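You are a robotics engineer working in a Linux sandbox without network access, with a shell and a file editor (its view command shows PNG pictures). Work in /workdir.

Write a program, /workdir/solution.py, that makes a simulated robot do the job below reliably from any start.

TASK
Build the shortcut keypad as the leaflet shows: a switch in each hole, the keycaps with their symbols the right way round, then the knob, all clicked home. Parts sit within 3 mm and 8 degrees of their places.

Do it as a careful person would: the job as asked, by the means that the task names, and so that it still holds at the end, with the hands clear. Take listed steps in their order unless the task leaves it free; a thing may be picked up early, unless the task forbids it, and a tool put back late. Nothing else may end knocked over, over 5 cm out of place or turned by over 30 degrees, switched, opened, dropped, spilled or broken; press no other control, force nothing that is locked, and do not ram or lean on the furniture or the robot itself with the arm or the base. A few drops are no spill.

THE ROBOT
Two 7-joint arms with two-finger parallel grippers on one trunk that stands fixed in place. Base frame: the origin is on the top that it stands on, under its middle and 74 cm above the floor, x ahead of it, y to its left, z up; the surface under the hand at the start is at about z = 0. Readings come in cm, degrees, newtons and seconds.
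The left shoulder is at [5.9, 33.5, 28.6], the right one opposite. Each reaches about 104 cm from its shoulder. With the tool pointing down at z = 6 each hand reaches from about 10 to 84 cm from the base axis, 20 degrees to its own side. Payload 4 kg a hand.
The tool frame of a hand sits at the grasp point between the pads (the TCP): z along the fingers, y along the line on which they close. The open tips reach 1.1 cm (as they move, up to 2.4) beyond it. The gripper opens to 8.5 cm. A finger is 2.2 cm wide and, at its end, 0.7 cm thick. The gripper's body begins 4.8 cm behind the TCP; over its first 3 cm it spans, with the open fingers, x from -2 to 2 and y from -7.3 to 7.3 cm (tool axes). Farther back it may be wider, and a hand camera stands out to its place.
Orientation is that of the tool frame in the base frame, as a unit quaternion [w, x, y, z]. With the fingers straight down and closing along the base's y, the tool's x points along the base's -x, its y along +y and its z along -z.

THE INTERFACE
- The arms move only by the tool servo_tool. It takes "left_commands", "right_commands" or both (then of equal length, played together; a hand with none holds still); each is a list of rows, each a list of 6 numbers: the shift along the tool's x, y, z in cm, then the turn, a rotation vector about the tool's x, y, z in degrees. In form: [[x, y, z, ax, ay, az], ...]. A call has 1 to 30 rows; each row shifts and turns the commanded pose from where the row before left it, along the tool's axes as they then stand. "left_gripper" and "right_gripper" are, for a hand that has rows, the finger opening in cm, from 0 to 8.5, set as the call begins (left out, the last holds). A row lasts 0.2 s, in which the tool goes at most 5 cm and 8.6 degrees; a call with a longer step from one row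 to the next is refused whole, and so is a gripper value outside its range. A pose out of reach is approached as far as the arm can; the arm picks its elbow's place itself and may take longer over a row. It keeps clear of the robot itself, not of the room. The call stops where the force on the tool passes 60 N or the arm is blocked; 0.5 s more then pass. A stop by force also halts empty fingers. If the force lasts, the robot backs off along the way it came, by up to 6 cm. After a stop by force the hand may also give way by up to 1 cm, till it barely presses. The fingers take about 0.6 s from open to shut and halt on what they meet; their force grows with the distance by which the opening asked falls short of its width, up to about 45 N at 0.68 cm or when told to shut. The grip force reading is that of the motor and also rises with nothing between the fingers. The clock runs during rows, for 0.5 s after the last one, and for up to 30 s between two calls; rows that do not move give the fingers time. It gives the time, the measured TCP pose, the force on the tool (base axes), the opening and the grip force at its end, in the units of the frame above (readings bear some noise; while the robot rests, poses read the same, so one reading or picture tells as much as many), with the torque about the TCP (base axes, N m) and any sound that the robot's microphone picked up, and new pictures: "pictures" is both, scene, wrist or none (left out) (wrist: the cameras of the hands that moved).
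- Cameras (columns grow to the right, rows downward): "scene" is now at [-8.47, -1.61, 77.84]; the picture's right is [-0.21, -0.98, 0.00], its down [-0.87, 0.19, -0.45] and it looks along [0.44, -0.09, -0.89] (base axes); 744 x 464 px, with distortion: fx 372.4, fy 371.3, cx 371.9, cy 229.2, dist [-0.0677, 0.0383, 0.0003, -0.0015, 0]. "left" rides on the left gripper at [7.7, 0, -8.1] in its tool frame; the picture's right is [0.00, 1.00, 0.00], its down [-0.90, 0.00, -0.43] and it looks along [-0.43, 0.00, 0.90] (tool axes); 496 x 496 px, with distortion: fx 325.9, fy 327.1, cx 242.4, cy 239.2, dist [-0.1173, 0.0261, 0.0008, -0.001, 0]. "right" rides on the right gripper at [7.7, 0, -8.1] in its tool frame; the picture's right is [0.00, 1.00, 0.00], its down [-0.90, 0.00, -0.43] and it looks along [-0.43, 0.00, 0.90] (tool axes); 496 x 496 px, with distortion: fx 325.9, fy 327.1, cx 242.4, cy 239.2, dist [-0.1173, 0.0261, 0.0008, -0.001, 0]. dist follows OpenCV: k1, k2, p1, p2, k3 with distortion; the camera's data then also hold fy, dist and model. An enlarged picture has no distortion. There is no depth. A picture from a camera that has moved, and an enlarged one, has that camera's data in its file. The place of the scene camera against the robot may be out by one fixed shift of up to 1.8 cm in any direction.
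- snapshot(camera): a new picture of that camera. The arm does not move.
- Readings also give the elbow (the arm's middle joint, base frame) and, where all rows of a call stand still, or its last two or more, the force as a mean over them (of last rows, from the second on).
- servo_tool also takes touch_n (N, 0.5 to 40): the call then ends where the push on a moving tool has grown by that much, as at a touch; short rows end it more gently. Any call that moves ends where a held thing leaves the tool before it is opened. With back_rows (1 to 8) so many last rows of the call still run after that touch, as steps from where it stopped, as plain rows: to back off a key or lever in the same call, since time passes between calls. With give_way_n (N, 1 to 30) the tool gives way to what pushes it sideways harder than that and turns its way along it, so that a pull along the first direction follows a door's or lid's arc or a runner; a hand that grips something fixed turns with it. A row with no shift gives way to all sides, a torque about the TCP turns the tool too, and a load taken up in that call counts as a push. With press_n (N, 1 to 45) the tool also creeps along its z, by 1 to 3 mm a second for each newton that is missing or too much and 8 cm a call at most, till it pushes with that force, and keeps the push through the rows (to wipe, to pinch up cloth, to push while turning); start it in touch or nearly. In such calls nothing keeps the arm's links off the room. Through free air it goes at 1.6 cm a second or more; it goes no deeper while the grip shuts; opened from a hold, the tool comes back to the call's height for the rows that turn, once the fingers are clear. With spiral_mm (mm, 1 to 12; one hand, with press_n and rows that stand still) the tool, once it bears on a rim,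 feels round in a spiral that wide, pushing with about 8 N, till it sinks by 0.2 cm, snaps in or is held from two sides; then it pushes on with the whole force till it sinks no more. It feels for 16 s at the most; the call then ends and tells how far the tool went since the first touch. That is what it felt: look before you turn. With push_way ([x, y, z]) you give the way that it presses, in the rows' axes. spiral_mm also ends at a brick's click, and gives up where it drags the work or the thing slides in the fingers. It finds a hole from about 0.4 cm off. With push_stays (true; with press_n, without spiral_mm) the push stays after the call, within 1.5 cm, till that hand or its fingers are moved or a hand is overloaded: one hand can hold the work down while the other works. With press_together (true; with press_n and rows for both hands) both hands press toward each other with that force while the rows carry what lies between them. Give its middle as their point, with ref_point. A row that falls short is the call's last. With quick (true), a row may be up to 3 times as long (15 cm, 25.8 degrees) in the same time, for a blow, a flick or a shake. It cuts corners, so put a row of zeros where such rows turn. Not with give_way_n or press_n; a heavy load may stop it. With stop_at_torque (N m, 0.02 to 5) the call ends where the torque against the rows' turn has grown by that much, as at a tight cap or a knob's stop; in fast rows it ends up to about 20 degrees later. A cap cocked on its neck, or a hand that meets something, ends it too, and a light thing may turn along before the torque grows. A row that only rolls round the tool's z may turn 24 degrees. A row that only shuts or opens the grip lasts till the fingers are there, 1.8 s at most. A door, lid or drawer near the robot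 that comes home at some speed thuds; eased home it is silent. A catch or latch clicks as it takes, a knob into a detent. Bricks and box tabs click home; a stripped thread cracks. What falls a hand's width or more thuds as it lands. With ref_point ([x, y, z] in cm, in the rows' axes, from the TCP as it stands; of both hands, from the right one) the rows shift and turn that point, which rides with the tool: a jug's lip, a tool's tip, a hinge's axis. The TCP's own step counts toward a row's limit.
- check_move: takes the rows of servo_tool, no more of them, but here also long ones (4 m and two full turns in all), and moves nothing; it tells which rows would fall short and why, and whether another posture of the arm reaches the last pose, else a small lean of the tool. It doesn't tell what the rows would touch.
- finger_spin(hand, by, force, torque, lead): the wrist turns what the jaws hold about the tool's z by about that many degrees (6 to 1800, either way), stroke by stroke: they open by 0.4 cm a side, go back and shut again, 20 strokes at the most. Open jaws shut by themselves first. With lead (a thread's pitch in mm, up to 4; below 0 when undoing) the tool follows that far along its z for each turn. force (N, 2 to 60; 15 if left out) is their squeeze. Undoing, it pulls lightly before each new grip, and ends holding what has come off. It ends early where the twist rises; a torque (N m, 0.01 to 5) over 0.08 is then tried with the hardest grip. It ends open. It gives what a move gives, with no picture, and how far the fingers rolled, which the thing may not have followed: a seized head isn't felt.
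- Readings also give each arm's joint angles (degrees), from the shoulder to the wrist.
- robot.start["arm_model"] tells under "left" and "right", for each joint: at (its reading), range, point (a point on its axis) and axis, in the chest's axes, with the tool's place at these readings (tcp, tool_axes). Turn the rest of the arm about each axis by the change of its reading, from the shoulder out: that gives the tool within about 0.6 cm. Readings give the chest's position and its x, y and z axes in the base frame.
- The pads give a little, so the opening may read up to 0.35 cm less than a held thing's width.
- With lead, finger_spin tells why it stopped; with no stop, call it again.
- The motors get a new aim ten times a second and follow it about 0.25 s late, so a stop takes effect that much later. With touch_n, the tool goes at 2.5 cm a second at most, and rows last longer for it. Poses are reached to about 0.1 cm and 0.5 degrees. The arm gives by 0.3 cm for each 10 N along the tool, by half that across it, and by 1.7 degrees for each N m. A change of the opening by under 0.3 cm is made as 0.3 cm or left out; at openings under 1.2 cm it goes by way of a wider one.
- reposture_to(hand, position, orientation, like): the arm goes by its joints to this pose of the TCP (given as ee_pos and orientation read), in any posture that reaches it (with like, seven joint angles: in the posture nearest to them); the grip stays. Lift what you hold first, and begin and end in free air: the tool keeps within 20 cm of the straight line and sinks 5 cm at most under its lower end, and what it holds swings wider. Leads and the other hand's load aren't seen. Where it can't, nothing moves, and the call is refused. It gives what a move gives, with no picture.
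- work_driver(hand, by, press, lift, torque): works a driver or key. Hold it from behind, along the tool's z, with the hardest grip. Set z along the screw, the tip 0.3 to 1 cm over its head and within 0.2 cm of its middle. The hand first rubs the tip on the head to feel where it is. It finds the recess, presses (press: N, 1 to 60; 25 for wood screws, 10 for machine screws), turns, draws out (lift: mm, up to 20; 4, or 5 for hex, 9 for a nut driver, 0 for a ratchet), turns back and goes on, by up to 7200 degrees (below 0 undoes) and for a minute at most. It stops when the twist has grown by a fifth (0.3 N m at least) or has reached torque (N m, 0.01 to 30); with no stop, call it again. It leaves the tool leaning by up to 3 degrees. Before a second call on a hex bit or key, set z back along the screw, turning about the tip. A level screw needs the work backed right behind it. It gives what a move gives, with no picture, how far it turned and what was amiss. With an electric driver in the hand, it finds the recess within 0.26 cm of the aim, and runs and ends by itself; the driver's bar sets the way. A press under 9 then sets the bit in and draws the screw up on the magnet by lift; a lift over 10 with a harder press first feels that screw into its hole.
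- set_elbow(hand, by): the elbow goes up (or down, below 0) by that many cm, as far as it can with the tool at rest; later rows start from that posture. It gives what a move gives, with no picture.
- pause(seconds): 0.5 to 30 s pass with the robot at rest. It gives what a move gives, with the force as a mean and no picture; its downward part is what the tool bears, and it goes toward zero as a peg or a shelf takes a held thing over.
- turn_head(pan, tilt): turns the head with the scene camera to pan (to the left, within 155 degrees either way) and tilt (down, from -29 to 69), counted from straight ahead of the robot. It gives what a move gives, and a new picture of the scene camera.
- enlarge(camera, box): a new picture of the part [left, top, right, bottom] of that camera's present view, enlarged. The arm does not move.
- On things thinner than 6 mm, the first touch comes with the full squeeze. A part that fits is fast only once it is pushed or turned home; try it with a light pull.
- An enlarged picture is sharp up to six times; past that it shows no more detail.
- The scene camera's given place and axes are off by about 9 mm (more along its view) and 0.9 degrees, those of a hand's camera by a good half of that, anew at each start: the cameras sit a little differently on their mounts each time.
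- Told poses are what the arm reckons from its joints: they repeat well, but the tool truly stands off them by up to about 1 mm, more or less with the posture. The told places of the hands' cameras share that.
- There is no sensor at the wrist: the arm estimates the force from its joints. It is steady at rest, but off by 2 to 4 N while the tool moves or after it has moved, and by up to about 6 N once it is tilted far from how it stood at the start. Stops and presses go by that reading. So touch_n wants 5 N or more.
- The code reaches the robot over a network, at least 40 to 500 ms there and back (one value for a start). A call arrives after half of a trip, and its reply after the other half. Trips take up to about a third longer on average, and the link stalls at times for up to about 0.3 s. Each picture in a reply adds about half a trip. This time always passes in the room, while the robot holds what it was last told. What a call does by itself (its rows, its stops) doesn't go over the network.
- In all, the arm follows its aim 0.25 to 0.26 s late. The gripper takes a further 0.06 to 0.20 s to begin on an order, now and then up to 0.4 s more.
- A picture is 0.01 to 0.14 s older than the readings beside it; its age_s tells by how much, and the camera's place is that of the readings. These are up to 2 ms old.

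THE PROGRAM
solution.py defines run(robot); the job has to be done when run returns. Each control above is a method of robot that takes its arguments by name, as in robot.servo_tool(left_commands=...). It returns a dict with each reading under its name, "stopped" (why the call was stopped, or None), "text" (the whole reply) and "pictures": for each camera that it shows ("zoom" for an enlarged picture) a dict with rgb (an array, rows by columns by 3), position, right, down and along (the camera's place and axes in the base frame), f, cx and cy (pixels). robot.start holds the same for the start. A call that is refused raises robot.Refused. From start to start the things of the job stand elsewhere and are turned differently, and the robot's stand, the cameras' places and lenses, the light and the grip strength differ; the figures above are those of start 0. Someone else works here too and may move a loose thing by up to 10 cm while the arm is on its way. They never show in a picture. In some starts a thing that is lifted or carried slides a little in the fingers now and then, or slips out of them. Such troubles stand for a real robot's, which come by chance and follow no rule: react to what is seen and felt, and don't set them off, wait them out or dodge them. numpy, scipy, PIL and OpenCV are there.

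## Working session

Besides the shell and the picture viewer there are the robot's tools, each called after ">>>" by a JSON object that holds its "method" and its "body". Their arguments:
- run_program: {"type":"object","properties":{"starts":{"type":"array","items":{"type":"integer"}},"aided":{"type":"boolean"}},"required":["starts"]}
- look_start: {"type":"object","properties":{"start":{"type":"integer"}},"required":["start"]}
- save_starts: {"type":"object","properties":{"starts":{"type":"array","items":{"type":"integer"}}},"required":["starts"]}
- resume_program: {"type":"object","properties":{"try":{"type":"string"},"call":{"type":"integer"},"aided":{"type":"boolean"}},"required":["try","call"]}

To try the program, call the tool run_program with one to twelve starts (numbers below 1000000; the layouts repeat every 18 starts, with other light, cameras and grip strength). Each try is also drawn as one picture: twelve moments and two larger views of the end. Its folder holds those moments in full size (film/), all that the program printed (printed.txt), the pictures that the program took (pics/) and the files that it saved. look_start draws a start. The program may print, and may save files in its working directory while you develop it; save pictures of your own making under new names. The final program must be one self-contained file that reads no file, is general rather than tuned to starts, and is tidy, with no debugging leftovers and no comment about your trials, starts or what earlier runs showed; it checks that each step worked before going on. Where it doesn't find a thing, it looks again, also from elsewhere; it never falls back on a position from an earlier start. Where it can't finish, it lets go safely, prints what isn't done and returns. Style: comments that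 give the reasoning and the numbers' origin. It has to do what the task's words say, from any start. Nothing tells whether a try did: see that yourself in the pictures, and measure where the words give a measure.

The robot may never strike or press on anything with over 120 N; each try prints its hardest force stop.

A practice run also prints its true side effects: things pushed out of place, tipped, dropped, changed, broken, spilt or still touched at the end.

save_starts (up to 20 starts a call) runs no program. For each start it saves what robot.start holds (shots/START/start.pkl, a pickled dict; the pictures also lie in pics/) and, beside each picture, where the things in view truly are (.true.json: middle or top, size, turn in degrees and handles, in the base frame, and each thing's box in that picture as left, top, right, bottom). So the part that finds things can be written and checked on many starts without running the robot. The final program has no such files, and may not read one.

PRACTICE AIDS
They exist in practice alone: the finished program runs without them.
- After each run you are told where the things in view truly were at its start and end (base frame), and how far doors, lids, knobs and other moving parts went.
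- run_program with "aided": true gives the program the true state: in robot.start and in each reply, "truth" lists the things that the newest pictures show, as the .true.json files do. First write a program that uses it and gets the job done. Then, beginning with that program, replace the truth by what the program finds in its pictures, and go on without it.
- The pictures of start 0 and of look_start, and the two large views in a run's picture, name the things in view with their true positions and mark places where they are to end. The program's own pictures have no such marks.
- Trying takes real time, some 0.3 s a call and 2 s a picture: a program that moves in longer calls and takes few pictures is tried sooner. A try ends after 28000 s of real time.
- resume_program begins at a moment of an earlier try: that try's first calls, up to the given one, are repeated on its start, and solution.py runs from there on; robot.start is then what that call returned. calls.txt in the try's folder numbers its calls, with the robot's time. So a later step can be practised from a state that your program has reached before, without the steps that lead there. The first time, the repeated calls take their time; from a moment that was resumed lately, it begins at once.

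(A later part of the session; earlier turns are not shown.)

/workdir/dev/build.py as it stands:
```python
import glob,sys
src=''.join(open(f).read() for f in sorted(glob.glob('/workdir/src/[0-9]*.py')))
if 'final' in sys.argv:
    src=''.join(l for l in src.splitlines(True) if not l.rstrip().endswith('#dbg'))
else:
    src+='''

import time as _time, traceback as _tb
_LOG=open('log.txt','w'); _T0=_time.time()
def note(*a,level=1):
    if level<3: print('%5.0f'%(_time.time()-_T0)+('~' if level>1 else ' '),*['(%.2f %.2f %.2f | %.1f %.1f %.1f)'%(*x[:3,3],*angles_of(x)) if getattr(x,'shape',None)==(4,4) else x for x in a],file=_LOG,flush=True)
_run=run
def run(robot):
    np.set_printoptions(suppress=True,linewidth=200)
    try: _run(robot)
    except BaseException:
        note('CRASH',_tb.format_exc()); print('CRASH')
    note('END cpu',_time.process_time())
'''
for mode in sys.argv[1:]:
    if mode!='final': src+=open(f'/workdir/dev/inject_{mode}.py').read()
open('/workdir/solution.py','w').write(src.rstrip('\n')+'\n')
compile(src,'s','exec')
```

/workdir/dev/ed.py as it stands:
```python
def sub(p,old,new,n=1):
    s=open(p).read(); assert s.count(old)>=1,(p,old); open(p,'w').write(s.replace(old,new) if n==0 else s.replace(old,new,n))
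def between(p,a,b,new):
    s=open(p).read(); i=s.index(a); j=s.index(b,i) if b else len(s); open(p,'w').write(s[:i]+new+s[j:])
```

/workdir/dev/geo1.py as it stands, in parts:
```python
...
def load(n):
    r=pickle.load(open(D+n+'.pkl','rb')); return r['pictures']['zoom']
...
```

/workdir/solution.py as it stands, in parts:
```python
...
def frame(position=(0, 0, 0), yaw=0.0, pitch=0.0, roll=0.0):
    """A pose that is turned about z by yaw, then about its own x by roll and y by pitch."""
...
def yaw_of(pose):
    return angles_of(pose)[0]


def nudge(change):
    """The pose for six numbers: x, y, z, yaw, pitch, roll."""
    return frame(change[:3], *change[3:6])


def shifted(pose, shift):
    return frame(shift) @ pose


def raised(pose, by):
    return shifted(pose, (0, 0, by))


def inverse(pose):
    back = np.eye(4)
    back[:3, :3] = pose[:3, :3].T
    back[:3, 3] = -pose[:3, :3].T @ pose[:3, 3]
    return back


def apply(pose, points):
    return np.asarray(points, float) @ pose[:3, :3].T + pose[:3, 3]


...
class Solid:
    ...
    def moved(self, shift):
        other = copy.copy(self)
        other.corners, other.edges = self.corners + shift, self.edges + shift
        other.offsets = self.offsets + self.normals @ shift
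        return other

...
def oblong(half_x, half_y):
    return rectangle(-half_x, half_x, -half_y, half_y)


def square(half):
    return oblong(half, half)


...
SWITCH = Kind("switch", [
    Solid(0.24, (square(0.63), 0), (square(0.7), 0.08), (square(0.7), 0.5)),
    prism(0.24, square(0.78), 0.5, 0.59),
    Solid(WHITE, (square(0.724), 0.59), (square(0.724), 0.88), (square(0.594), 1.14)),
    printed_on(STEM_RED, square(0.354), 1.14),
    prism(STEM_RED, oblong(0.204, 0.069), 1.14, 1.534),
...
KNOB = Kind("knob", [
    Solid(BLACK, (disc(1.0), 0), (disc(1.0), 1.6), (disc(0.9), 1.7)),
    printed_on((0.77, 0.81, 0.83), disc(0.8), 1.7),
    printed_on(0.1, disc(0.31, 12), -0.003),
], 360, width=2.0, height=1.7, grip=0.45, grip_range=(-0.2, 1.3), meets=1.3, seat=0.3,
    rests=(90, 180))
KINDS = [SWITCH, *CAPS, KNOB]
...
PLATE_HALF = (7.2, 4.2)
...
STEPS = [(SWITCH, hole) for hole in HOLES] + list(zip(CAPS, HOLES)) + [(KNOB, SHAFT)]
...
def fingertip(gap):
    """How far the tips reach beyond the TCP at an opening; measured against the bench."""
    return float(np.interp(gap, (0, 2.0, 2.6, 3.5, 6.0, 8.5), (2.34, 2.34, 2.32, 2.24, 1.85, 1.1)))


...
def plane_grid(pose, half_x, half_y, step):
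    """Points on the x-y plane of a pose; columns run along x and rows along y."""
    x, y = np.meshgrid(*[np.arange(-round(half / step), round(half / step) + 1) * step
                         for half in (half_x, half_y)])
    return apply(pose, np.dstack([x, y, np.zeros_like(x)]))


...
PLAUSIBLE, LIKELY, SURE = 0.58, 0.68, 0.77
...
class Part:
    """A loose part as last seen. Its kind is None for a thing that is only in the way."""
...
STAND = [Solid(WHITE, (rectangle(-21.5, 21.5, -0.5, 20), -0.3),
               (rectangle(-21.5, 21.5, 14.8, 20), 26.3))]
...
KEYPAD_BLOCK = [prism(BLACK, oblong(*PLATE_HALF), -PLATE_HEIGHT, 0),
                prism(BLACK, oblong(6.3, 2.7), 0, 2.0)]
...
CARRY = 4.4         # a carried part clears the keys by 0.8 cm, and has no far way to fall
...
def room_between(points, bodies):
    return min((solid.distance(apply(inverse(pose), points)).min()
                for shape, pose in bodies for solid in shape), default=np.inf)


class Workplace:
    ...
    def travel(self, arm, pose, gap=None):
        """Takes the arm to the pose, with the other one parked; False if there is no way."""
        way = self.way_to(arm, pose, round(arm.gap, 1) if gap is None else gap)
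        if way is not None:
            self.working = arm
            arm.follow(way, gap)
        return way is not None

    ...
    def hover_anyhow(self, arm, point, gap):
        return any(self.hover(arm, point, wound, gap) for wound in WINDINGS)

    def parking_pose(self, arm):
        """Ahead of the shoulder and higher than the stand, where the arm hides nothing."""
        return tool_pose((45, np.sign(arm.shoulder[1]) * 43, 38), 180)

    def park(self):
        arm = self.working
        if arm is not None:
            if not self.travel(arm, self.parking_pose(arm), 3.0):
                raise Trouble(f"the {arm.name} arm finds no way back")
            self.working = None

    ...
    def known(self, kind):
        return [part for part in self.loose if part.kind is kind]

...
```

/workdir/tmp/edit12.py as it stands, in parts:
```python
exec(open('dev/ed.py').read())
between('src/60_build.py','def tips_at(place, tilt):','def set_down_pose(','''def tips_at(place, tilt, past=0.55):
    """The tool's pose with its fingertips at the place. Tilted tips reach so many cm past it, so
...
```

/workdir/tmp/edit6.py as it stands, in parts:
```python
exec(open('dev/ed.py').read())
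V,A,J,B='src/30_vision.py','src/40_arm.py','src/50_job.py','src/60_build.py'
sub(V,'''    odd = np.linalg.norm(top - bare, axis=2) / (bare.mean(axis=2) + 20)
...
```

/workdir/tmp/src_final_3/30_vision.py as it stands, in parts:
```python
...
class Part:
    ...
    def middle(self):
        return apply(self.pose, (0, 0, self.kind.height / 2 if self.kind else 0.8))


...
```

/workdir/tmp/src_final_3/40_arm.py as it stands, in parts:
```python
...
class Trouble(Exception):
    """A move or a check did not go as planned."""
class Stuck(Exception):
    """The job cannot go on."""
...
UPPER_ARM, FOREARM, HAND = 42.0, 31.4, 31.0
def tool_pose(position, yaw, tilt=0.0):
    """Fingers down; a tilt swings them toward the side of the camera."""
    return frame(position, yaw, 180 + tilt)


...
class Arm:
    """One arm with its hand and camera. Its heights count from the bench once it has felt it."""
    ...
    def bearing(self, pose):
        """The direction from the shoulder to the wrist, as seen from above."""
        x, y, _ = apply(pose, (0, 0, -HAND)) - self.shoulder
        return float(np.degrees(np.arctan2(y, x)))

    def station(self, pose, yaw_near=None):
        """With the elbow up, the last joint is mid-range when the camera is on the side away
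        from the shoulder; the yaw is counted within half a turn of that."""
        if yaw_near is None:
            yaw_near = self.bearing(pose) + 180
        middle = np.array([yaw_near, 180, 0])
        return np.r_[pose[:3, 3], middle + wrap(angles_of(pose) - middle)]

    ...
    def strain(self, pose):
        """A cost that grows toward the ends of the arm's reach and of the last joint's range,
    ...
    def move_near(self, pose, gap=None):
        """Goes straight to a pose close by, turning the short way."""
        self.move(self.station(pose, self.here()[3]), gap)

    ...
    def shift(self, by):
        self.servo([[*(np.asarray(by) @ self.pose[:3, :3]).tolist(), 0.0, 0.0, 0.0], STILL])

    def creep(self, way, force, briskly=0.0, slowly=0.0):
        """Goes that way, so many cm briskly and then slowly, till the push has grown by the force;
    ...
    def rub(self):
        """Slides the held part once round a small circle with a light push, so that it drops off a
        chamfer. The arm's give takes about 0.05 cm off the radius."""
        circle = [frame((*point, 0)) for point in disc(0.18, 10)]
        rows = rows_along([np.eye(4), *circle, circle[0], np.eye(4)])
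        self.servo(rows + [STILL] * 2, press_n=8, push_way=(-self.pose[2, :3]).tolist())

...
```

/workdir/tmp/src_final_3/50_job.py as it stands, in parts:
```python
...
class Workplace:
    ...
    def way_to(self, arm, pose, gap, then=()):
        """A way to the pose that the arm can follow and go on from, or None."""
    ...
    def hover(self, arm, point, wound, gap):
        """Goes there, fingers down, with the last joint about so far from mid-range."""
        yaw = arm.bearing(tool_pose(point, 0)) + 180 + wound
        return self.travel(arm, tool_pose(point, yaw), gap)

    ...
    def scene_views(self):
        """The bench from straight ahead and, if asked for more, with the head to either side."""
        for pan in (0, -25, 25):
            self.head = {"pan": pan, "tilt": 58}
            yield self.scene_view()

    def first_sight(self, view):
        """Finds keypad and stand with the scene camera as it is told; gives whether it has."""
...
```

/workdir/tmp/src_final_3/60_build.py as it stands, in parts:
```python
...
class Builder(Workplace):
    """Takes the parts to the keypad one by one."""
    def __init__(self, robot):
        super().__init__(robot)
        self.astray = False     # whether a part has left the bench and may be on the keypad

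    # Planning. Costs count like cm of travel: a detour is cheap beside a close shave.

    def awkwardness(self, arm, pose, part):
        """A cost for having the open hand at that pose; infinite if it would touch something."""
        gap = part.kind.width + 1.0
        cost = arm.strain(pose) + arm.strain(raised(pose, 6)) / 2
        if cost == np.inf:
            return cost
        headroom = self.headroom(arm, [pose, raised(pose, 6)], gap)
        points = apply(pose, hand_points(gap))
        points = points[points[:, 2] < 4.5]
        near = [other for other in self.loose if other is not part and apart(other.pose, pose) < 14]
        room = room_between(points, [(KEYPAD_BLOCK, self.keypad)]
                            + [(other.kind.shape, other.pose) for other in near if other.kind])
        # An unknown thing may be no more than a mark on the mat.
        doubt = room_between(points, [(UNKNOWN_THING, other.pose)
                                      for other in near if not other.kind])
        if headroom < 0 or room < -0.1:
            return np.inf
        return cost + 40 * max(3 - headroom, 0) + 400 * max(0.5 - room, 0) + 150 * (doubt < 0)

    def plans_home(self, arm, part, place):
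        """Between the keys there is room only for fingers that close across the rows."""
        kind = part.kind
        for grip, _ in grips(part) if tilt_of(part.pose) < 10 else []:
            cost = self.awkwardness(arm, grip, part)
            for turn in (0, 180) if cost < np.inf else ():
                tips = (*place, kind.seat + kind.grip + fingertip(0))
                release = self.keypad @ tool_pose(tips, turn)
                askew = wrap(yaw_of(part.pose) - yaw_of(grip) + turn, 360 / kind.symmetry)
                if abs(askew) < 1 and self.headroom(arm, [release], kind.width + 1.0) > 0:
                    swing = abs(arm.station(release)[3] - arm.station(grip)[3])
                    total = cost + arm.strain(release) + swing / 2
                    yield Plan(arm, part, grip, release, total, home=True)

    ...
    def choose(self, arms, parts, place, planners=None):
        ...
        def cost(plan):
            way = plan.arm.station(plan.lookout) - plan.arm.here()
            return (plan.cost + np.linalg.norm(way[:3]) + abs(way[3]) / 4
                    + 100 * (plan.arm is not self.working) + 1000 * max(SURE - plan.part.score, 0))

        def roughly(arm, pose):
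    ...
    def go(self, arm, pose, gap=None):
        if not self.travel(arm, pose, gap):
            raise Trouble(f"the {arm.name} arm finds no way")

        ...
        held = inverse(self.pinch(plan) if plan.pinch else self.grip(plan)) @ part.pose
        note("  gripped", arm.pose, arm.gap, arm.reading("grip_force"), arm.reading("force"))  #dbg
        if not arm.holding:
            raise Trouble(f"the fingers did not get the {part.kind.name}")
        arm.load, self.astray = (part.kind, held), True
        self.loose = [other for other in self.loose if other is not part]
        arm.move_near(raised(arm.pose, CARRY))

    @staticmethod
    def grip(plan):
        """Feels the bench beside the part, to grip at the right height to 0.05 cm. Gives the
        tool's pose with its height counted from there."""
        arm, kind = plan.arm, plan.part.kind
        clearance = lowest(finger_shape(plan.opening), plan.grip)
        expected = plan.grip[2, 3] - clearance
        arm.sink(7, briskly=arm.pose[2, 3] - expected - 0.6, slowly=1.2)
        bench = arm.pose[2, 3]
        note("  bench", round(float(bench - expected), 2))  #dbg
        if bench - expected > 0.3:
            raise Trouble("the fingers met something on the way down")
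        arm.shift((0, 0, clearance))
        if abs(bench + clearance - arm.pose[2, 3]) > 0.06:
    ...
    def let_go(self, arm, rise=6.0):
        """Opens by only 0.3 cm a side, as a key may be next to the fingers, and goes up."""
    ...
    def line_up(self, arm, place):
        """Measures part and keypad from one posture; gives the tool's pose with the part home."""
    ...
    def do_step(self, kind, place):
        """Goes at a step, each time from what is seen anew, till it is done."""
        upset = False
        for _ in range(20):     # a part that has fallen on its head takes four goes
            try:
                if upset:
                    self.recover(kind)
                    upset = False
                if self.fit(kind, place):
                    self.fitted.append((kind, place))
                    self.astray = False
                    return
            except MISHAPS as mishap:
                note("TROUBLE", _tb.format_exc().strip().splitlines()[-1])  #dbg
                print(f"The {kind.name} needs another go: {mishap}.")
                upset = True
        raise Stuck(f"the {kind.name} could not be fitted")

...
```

```bash
cd /workdir && python - <<'EOF'
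import sys; sys.path.insert(0,'dev')
from ed import *
b='src/60_build.py'
sub(b,'''                    total = cost + arm.strain(release) + swing / 2
''','''                    total = cost + self.strain_at(arm, release) + swing / 2
''')
sub(b,'''    def awkwardness(self, arm, pose, part):''','''    @staticmethod
    def strain_at(arm, pose):
        """The hand comes and goes from above, and needs a little room to mend its aim."""
        return arm.strain(pose) + arm.strain(raised(pose, 6)) / 2

    def awkwardness(self, arm, pose, part):''')
sub(b,'''        cost = arm.strain(pose) + arm.strain(raised(pose, 6)) / 2
''','''        cost = self.strain_at(arm, pose)
''')
sub(b,'''        self.astray = False     # whether a part has left the bench and may be on the keypad
''','''        self.astray = False     # whether a part has left the bench and may be on the keypad
        self.setbacks = []      # the working arm at each mishap of the present step
''')
sub(b,'''            return (plan.cost + np.linalg.norm(way[:3]) + abs(way[3]) / 4
                    + 100 * (plan.arm is not self.working) + 1000 * max(SURE - plan.part.score, 0))
''','''            # One mishap may be chance. After more, the other arm should have a go.
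            unlucky = 200 * max(self.setbacks.count(plan.arm) - 1, 0)
            return (plan.cost + np.linalg.norm(way[:3]) + abs(way[3]) / 4 + unlucky
                    + 100 * (plan.arm is not self.working) + 1000 * max(SURE - plan.part.score, 0))
''')
sub(b,'''        upset = False
        for _ in range(20):''','''        upset, self.setbacks = False, []
        for _ in range(20):''')
sub(b,'''                print(f"The {kind.name} needs another go: {mishap}.")
''','''                print(f"The {kind.name} needs another go: {mishap}.")
                self.setbacks.append(self.working)
''')
sub('src/40_arm.py','''        """Slides the held part once round a small circle with a light push, so that it drops off a
        chamfer. The arm's give takes about 0.05 cm off the radius."""''','''        """Slides the held part once round a small circle with a light push, so that it drops off
        a chamfer. The arm's give takes about 0.05 cm off the radius."""''')
EOF
awk 'length>100{print FILENAME": "FNR": "length}' solution.py
cat > dev/fuzz.py <<'EOF'
"""The real planner and sequence on a kinematic stand-in with true vision, the keypad moved."""
import sys,pickle,json,glob,io,contextlib,importlib.util,collections,os
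os.environ['OMP_NUM_THREADS']='1'; os.environ['OPENBLAS_NUM_THREADS']='1'
import numpy as np
spec=importlib.util.spec_from_file_location('S',sys.argv[1]); S=importlib.util.module_from_spec(spec); sys.modules['S']=S; spec.loader.exec_module(S)
globals().update({k:v for k,v in vars(S).items() if not k.startswith('__')})
STANDS=[(49.3,15.5,257.9),(51.5,18.8,.4),(55.1,13,4.5),(57.2,20.3,.6),(44.8,14.4,2.6),(50.4,19.8,-2.7),(49.7,17.5,-.5),(42.8,15.8,-10),(45.8,.2,267),(50.7,-6.2,270.9),(53.3,16.2,6.3),(47.9,9.8,269.8),(43.6,19,6.2),(48.4,19.5,-3.6),(41.7,16.3,1.1),(51.4,21.5,-3.6),(44,19.1,9.8),(57.9,17.3,2.1)]
class R:
    class Refused(Exception): pass
class FArm(Arm):
    def place(s,st): s.st=np.array(st,float)
    pose=property(lambda s:nudge(s.st) if hasattr(s,'st') else Arm.pose.fget(s))
    gap=2.0; wrist_is_flipped=False
    holding=property(lambda s:s.has)
    def here(s): return s.st.copy()
    def bad(s,p,yaw):
        w=apply(p,(0,0,-HAND)); span=np.linalg.norm(w-s.shoulder)
        return not 24<span<73.3 or abs(yaw-s.bearing(p)-180)>176
    def check(s,way):
        for a,b in zip([s.here(),*way],way):
            for t in np.linspace(0,1,5)[1:]:
                st=a+(b-a)*t
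                if s.bad(nudge(st),st[3]): return 'fall short'
        return 'ok'
    def move(s,goal,gap=None):
        if s.bad(nudge(goal),goal[3]): raise Trouble('fake: out of reach')
        s.st=np.array(goal,float)
    def follow(s,way,gap=None):
        for g in way: s.move(g)
    def settle(s,*a): pass
    def set_gap(s,gap): s.has=False
    def view(s,**k): return None
    def sink(s,force,briskly=0,slowly=0): s.st[2]-=briskly+slowly*0.6; return True
class FB(Builder):
    def __init__(s,n,keypad):
        r=R(); r.start=pickle.load(open(f'shots/{n}/start.pkl','rb')); S.Arm=FArm; super().__init__(r)
        for a in s.arms: a.place(a.station(s.parking_pose(a))); a.has=False
        s.keypad=keypad; s.stand=frame((*STANDS[n][:2],0),STANDS[n][2]); s.margin=2.0; s.relayed=0
    def prepare(s):
        able=[]
        for arm in s.arms:
            if not s.hover_anyhow(arm,raised(s.keypad,17)[:3,3],0.) or not s.hover_anyhow(arm,raised(s.keypad,5.5)[:3,3],0.): continue
            n=0
            for wound,*place in ((0,2,0,6),(80,2,0,6),(40,4,5,15),(-40,1,-5,15),(-80,2,0,6),(-130,2,0,9),(130,2,0,9)):
                yaw=arm.bearing(tool_pose(s.keypad[:3,3],0))+180+wound
                if n<5 and s.travel(arm,tool_pose(s.keypad[:3,3],yaw)@inverse(frame(place)),0.): n+=1
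            if n>=3: able.append(arm)
        s.park(); s.arms=able; s.margin=1.2
        if not able: raise Stuck('no arm calibrates')
        s.loose=list(s.world)
        kit=[p.middle for p in s.loose]+list(apply(s.keypad,np.c_[square(8),np.zeros(4)]))
        hull=cv2.convexHull(np.float32(kit)[:,:2].copy())
        s.spots=[p for p in plane_grid(frame(s.keypad[:3,3]),30,30,3)[...,:2].reshape(-1,2) if p[0]>16 and cv2.pointPolygonTest(hull,p.tolist(),False)>0]
    def take_stock(s,view,around,half,tipped=None,expected=False):
        found=[p for p in s.world if np.abs(p.middle-around)[:2].max()<half]
        s.loose=found+[p for p in s.loose if p not in found and p in s.world]; return found
    def search(s,kind): s.park(); s.loose=list(s.world); return bool(s.known(kind))
    def look_closer(s,part): pass
    def grip(s,plan):
        plan.arm.move_near(plan.grip); plan.arm.has=True; s.world.remove(plan.part); return plan.grip
    pinch=grip
    def set_down(s,arm,release):
        kind,held=arm.load; s.go(arm,raised(release,CARRY)); arm.move_near(release); p=release@held
        s.world.append(Part(kind,frame((*p[:2,3],0),yaw_of(p)),.9)); s.let_go(arm); s.astray=False; s.relayed+=1
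        s.travel(arm,tool_pose((*p[:2,3],9),yaw_of(arm.pose))); s.take_stock(None,p[:3,3],6)
    def measure_held(s,arm): return arm.load[1]
    def refit_keypad(s,arm): return True
    def insert(s,arm,place): arm.move_near(s.line_up(arm,place)); s.let_go(arm,3.2)
    def finish(s,kind,place):
        arm=s.working; top=tool_pose(apply(s.keypad,(*place,kind.seat+kind.height+fingertip(0))),yaw_of(arm.pose))
        arm.move_near(top); arm.move_near(raised(top,3)); return True
def truth(n):
    T=json.load(open(glob.glob(f'shots/{n}/pics/*scene*.true.json')[0]))['things']
    for f in glob.glob(f'shots/{n}/pics/*.true.json'):
        T+=[t for t in json.load(open(f))['things'] if all(t['centre']!=u['centre'] for u in T)]
    K={k.name:k for k in KINDS}; K['key mechanism']=SWITCH; K['volume knob']=KNOB
    kp=[t for t in T if t['name']=='shortcut keypad'][0]
    return frame((*kp['centre'][:2],1.6),kp['yaw']),[Part(K[t['name']],frame((*t['centre'][:2],0),t['yaw']),.9) for t in T if t['name'] in K]
def one(n,dx,dy):
    kp,parts=truth(n); kp=shifted(kp,(dx,dy,0)); b=FB(n,kp)
    if room_between([p.middle for p in parts],[(KEYPAD_BLOCK,kp)])<1.3: return None
    if room_between(apply(kp,np.c_[oblong(*PLATE_HALF),np.zeros(4)]),[(STAND,b.stand)])<1: return None
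    b.world=parts; have=collections.Counter(p.kind for p in parts); out=io.StringIO(); why=''
    with contextlib.redirect_stdout(out):
        try:
            b.prepare()
            for kind,place in STEPS:
                if have[kind]: have[kind]-=1; b.do_step(kind,place)
        except (Stuck,Trouble) as e: why='FAIL %s at %d'%(e,len(b.fitted))
    return n,kp[:2,3].round(1).tolist(),(round(dx),round(dy)),[a.name[0] for a in b.arms],len(parts),b.relayed,why,dict(collections.Counter(l.split('go: ')[1][:45] for l in out.getvalue().splitlines()))
if __name__=='__main__':
    for n in eval(sys.argv[2]):
        for r,a in eval(sys.argv[3]):
            res=one(n,r*np.cos(np.radians(a)),r*np.sin(np.radians(a)))
            if res: print(*res,flush=True)
EOF
python dev/build.py final && cp solution.py tmp/cand.py && time python dev/fuzz.py tmp/final_3.py "[2]" "[(0,0),(9.15,-21.8)]" && time python dev/fuzz.py tmp/cand.py "[2]" "[(9.15,-21.8)]"
```

```text
solution.py: 478: 101
solution.py: 820: 101
solution.py: 1125: 101
solution.py: 1542: 101
solution.py: 1680: 101
solution.py: 2013: 102
2 [50.1, -8.1] (0, 0) ['l', 'r'] 0 2  {}
2 [58.6, -11.5] (8, -3) ['l', 'r'] 6 19 FAIL the switch could not be fitted at 8 {'the left arm finds no way.': 20}
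2 [58.6, -11.5] (8, -3) ['l', 'r'] 0 3  {}
real	0m5.181s
user	0m5.008s
sys	0m0.088s

real	0m5.550s
user	0m5.484s
sys	0m0.039s
```

```bash
cd /workdir && M="[(10,a) for a in range(0,360,20)]+[(6,a) for a in range(10,360,45)]"; (python dev/fuzz.py tmp/cand.py "range(0,18,2)" "$M" > tmp/fz_a.txt 2>&1 & python dev/fuzz.py tmp/cand.py "range(1,18,2)" "$M" > tmp/fz_b.txt 2>&1; wait); cat tmp/fz_[ab].txt | wc -l; cat tmp/fz_[ab].txt | grep -v " {}$" | cut -c1-230; grep -h FAIL tmp/fz_[ab].txt | wc -l
```

```text
178
0
```

```bash
cd /workdir && python - <<'EOF'
import sys; sys.path.insert(0,'dev')
from ed import *
sub('dev/fuzz.py','''    if room_between([p.middle for p in parts],[(KEYPAD_BLOCK,kp)])<1.3: return None
''','''    under=[p for p in parts if room_between([p.middle],[(KEYPAD_BLOCK,kp)])<1.3]
    if os.environ.get('UNDER'):
        if not under: return None
        free=sorted(plane_grid(shifted(kp,(-dx,-dy,-1.6)),16,16,2).reshape(-1,3),key=lambda q:np.linalg.norm(q[:2]-kp[:2,3]+(dx,dy)))
        for p in under:
            q=next(q for q in free if q[0]>14 and room_between([q+(0,0,.5)],[(KEYPAD_BLOCK,kp)])>3 and room_between([q+(0,0,.5)],[(STAND,b.stand)])>8 and all(np.linalg.norm(q[:2]-o.middle[:2])>4 for o in parts))
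            p.pose=frame(q,yaw_of(p.pose))
    elif under: return None
''')
EOF
M="[(10,a) for a in range(0,360,20)]"; export UNDER=1; (python dev/fuzz.py tmp/cand.py "range(0,18,2)" "$M" > tmp/fz_c.txt 2>&1 & python dev/fuzz.py tmp/cand.py "range(1,18,2)" "$M" > tmp/fz_d.txt 2>&1; wait); cat tmp/fz_[cd].txt | wc -l; cat tmp/fz_[cd].txt | grep -v " {}$" | cut -c1-230; echo "one arm only:"; cat tmp/fz_[a-d].txt | grep -v "'l', 'r'" | cut -c1-80 | head -20; echo "near the mast, free of parts:"; cat tmp/fz_[ab].txt | tr -d '[,' | awk '$2<17{print $1,$2,$3}' | tr '\n' ';'
```

```text
229
one arm only:
2 [59.5, -11.5] (9, -3) ['r'] 0 3  {}
8 [10.7, -12.2] (-8, -6) ['l'] 0 5  {}
8 [13.4, -14.5] (-5, -9) ['l'] 0 5  {}
8 [16.7, -15.6] (-2, -10) ['l'] 0 6  {}
10 [49.2, -22.3] (2, -10) ['r'] 0 3  {}
7 [24.8, -20.7] (-9, -3) ['l'] 0 2  {}
13 [46.5, -26.0] (-2, -10) ['r'] 0 1  {}
13 [49.9, -26.0] (2, -10) ['r'] 0 1  {}
13 [49.2, -22.1] (1, -6) ['r'] 0 1  {}
2 [55.1, -16.8] (5, -9) ['r'] 0 3  {}
2 [57.8, -14.5] (8, -6) ['r'] 0 3  {}
8 [20.1, -15.6] (2, -10) ['l'] 0 5  {}
10 [52.5, -21.2] (5, -9) ['r'] 0 3  {}
10 [55.2, -18.9] (8, -6) ['r'] 0 3  {}
10 [56.9, -15.9] (9, -3) ['r'] 0 4  {}
7 [26.5, -23.7] (-8, -6) ['l'] 0 2  {}
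9 [16.6, -13.0] (-5, -9) ['l'] 0 2  {}
13 [58.2, -16.2] (10, 0) ['r'] 0 2  {}
13 [53.2, -24.9] (5, -9) ['r'] 0 1  {}
13 [55.9, -22.6] (8, -6) ['r'] 0 1  {}
near the mast, free of parts:
0 14.4 4.2];0 13.8 0.8];0 14.4 -2.6];0 16.1 -5.6];8 9.0 -2.4];8 8.4 -5.8];8 9.0 -9.2];8 10.7 -12.2];8 13.4 -14.5];8 16.7 -15.6];8 13.5 -2.4];8 12.5 -6.8];8 15.0 -10.7];9 11.6 -4.3];9 16.7 -0.9];9 15.7 -5.3];11 15.1 8.9];11 12.4 6.6];11 10.7 3.6];11 10.1 0.2];11 10.7 -3.2];11 12.4 -6.2];11 15.1 -8.5];11 15.2 3.6];11 14.2 -0.8];
```

```bash
cd /workdir && cat > dev/inject_reach.py <<'EOF'

def run(robot):
    b = Builder(robot); b.keypad = frame((25, 0, 1.6)); b.stand = frame((150, 0, 0), 270)
    for arm in b.arms:
        arm.move_near(raised(arm.pose, 38 - arm.pose[2, 3]))
        arm.follow([arm.station(b.parking_pose(arm))])
    arm = b.arms[0]
    b.hover(arm, (28, 0, 9), 0, 3.0)
    out = {}
    for x in (4, 6, 8, 10, 12, 14, 16, 18):
        for y in range(-20, 13, 4):
            for yaw in range(0, 360, 45):
                pose = tool_pose((x, y, 4.0), yaw)
                if arm.strain(pose) == np.inf:
                    out[x, y, yaw] = None
                else:
                    out[x, y, yaw] = "fall short" not in arm.check([arm.station(raised(pose, 4.5)), arm.station(pose)])
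    import pickle; pickle.dump(out, open("reach.pkl", "wb"))
EOF
python dev/build.py reach
```

```text
(no output)
```

>>> {"method": "run_program", "body": {"starts": [8], "aided": true}}

```text
start 8: the program ran to its end; ended at 181 s after 488 calls; force stops 0; side effects: none; picture: runs/040_start8/film.png
truly, at the start (base frame, cm): shortcut keypad middle [18.4, -5.8, 1.5], turned 73.0 degrees; key mechanism middle [13.9, 13.1, 0.8], turned 97.0 degrees; key mechanism middle [32.1, 7.1, 0.8], turned -85.0 degrees; key mechanism middle [23.5, 10.2, 0.8], turned -80.0 degrees; key mechanism middle [36.8, 21.5, 0.8], turned 104.0 degrees; key mechanism middle [21.9, 18.3, 0.8], turned 52.0 degrees; key mechanism middle [22.3, 23.0, 0.8], turned 108.0 degrees; key mechanism middle [40.7, 4.9, 0.8], turned 84.0 degrees; key mechanism middle [9.4, 6.6, 0.8], turned -95.0 degrees; key mechanism middle [32.6, 12.0, 0.8], turned -151.0 degrees; red keycap middle [28.3, -36.4, 0.6], turned -169.0 degrees; green keycap middle [11.9, -28.7, 0.6], turned -82.0 degrees; yellow keycap middle [37.0, -25.1, 0.6], turned -156.0 degrees; black keycap middle [31.4, -10.1, 0.6], turned -102.0 degrees; blue keycap middle [21.4, -22.4, 0.6], turned -133.0 degrees; white keycap middle [28.6, -42.3, 0.6], turned -73.0 degrees
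truly, at the end (base frame, cm): shortcut keypad middle [18.4, -5.8, 1.5], turned 73.0 degrees; key mechanism middle [13.9, 13.1, 0.8], turned 97.0 degrees; key mechanism middle [32.1, 7.1, 0.8], turned -85.0 degrees; key mechanism middle [23.5, 10.2, 0.8], turned -80.0 degrees; key mechanism middle [36.8, 21.5, 0.8], turned 104.0 degrees; key mechanism middle [21.9, 18.3, 0.8], turned 52.0 degrees; key mechanism middle [22.3, 23.0, 0.8], turned 108.0 degrees; key mechanism middle [40.7, 4.9, 0.8], turned 84.0 degrees; key mechanism middle [9.4, 6.6, 0.8], turned -95.0 degrees; key mechanism middle [32.6, 12.0, 0.8], turned -151.0 degrees; red keycap middle [28.3, -36.4, 0.6], turned -169.0 degrees; green keycap middle [11.9, -28.7, 0.6], turned -82.0 degrees; yellow keycap middle [37.0, -25.1, 0.6], turned -156.0 degrees; black keycap middle [31.4, -10.1, 0.6], turned -102.0 degrees; blue keycap middle [21.4, -22.4, 0.6], turned -133.0 degrees; white keycap middle [28.6, -42.3, 0.6], turned -73.0 degrees
```

```bash
cd /workdir && python dev/build.py final; python - <<'EOF'
import pickle,glob
o=pickle.load(open(sorted(glob.glob('runs/*/reach.pkl'))[-1],'rb'))
print('left arm; per cell yaw 0,45..315: # ok, . no, - own limit');print('   ',*['%8d'%y for y in range(-20,13,4)])
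for x in (18,16,14,12,10,8,6,4): print('%3d'%x,*[''.join('-' if o[x,y,a] is None else '#' if o[x,y,a] else '.' for a in range(0,360,45)) for y in range(-20,13,4)])
EOF
```

```text
left arm; per cell yaw 0,45..315: # ok, . no, - own limit
         -20      -16      -12       -8       -4        0        4        8       12
 18 ######## ######## ######## ######## ######## ######## ######## ######## --------
 16 ######## ######## ######## ######## ######## ######## ######## ######## --------
 14 ######## ######## ######## ######## ######## ######## ######## ######## --------
 12 ######-# ######-# ######-# ######-# ######## ######## ######## ######## --------
 10 #..###-# ######-# ######-# ######-# ######-# .#####-# ######-# ######## --------
  8 #..###-# ######-# ######-# ######-# #.###.-# .#.###-# ###.##-. ######-# --------
  6 #...##-# ######-# ######-# ######-. ...#..-. ......-. .....#-. #.####-# --------
  4 ##..##-# ######-# ######-# #.###.-. ......-. ......-. ......-. #.####-# --------
```

```bash
cd /workdir && python - <<'EOF'
import sys; sys.argv=['x','tmp/cand.py']
exec(open('dev/fuzz.py').read().split("if __name__=='__main__'")[0])
for n in range(18):
    kp,parts=truth(n); st=frame((*STANDS[n][:2],0),STANDS[n][2]); res=[]
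    for k in range(4):
        d=frame(yaw=yaw_of(kp)+90*k)[:3,0]; far=0
        for r in np.arange(1,10.1,1):
            q=shifted(kp,d*r)
            if room_between([p.middle for p in parts],[(KEYPAD_BLOCK,q)])<1.5: break
            far=r
        q=shifted(kp,d*far); behind=kp[:3,3]-d*(PLATE_HALF[k%2]+2)
        room=min(np.linalg.norm(p.middle[:2]-behind[:2]) for p in parts)
        s=room_between(apply(q,np.c_[oblong(*PLATE_HALF),np.zeros(4)]),[(STAND,st)])
        if far>=5 and (s<14 or q[0,3]<16): res.append(f'k{k} {far:.0f}cm->({q[0,3]:.0f},{q[1,3]:.0f}) stand {s:.0f} room {room:.1f}')
    if res: print(n,res)
EOF
```

```text
0 ['k1 10cm->(14,0) stand 23 room 3.0', 'k2 10cm->(24,-9) stand 14 room 3.5']
3 ['k0 8cm->(45,-3) stand 14 room 7.4']
4 ['k1 5cm->(27,-4) stand 10 room 7.6']
5 ['k0 10cm->(51,1) stand 11 room 6.5', 'k1 5cm->(40,4) stand 10 room 4.1']
8 ['k1 10cm->(9,-3) stand 27 room 7.5', 'k2 10cm->(15,-15) stand 21 room 7.6', 'k3 7cm->(25,-8) stand 13 room 11.0']
9 ['k0 10cm->(28,-12) stand 13 room 7.6', 'k1 8cm->(27,1) stand 14 room 7.1']
10 ['k0 10cm->(50,-3) stand 9 room 8.0']
11 ['k0 10cm->(10,1) stand 27 room 8.3', 'k2 10cm->(30,-0) stand 10 room 16.5']
12 ['k2 5cm->(44,-2) stand 12 room 11.7']
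15 ['k0 10cm->(52,5) stand 8 room 6.7']
17 ['k1 5cm->(47,0) stand 10 room 5.2', 'k2 6cm->(40,-4) stand 14 room 4.0']
```

```bash
cd /workdir && cat > dev/inject_shove.py <<'EOF'

_SHOVES = {(24, 1): (1, 10), (18, -6): (1, 6.5), (20, 0): (0, 6.5), (42, -1): (1, 5), (41, -1): (1, 5), (48, -12): (0, 10), (47, -12): (0, 10), (48, -13): (0, 10), (47, -13): (0, 10), (50, -5): (0, 10)}
_run2 = run
def run(robot):
    import json
    truth = robot.start["truth"]
    things = truth["things"] if isinstance(truth, dict) and "things" in truth else truth
    if isinstance(things, dict): things = [t for v in things.values() for t in (v["things"] if isinstance(v, dict) else v)]
    kp = next(t for t in things if t["name"] == "shortcut keypad")
    k, far = _SHOVES[min(_SHOVES, key=lambda p: np.hypot(p[0] - kp["centre"][0], p[1] - kp["centre"][1]))]
    b = Builder(robot)
    for arm in b.arms:
        arm.move_near(raised(arm.pose, 38 - arm.pose[2, 3]))
        arm.follow([arm.station(b.parking_pose(arm))])
    assert any(b.first_sight(v) for v in b.scene_views())
    b.margin = 3
    way = frame((*kp["centre"][:2], 0), kp["yaw"] + 90 * k)
    back = PLATE_HALF[k % 2] + 1.12
    done = False
    for arm, turn in itertools.product(b.arms[::-1], (0, 180)):
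        start, stop = (way @ tool_pose((x, 0, 0.7 + fingertip(4)), turn) for x in (-back - 0.5, far - back))
        if not done and b.way_to(arm, raised(start, 5), 4.0, [arm.station(start), arm.station(stop)]):
            b.go(arm, raised(start, 5), 4.0); arm.move_near(start)
            arm.creep(way[:3, 0], 25, briskly=far + 0.5)
            arm.shift(-0.5 * way[:3, 0]); arm.move_near(raised(arm.pose, 8)); done = True
    b.park(); print("shoved", done)
    reply = robot.pause(seconds=0.5)
    _init = Builder.__init__
    def init(self, robot):
        _init(self, robot)
        for arm in self.arms: arm.readings.update(reply)
    Builder.__init__ = init
    _run2(robot)
EOF
python dev/build.py shove; python - <<'EOF'
import pickle
s=pickle.load(open('/workdir/shots/8/start.pkl','rb')); print([k for k in s if 'truth' in k])
EOF
grep -rn "truth" /workdir/dev/*.py | grep -v "fuzz\|shove" | head -3 | cut -c1-200
```

```text
[]
/workdir/dev/lib.py:22:def truth(st):
/workdir/dev/survey_test.py:11:    P=[p for p in W.loose if p.kind]; T=[t_ for t_ in truth(st) if 'key' in t_['name'] and 'keypad' not in t_['name'] or 'knob' in t_['name']]
/workdir/dev/t1.py:7:    tr=[x for x in truth(st) if x['name']=='shortcut keypad'][0]
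```

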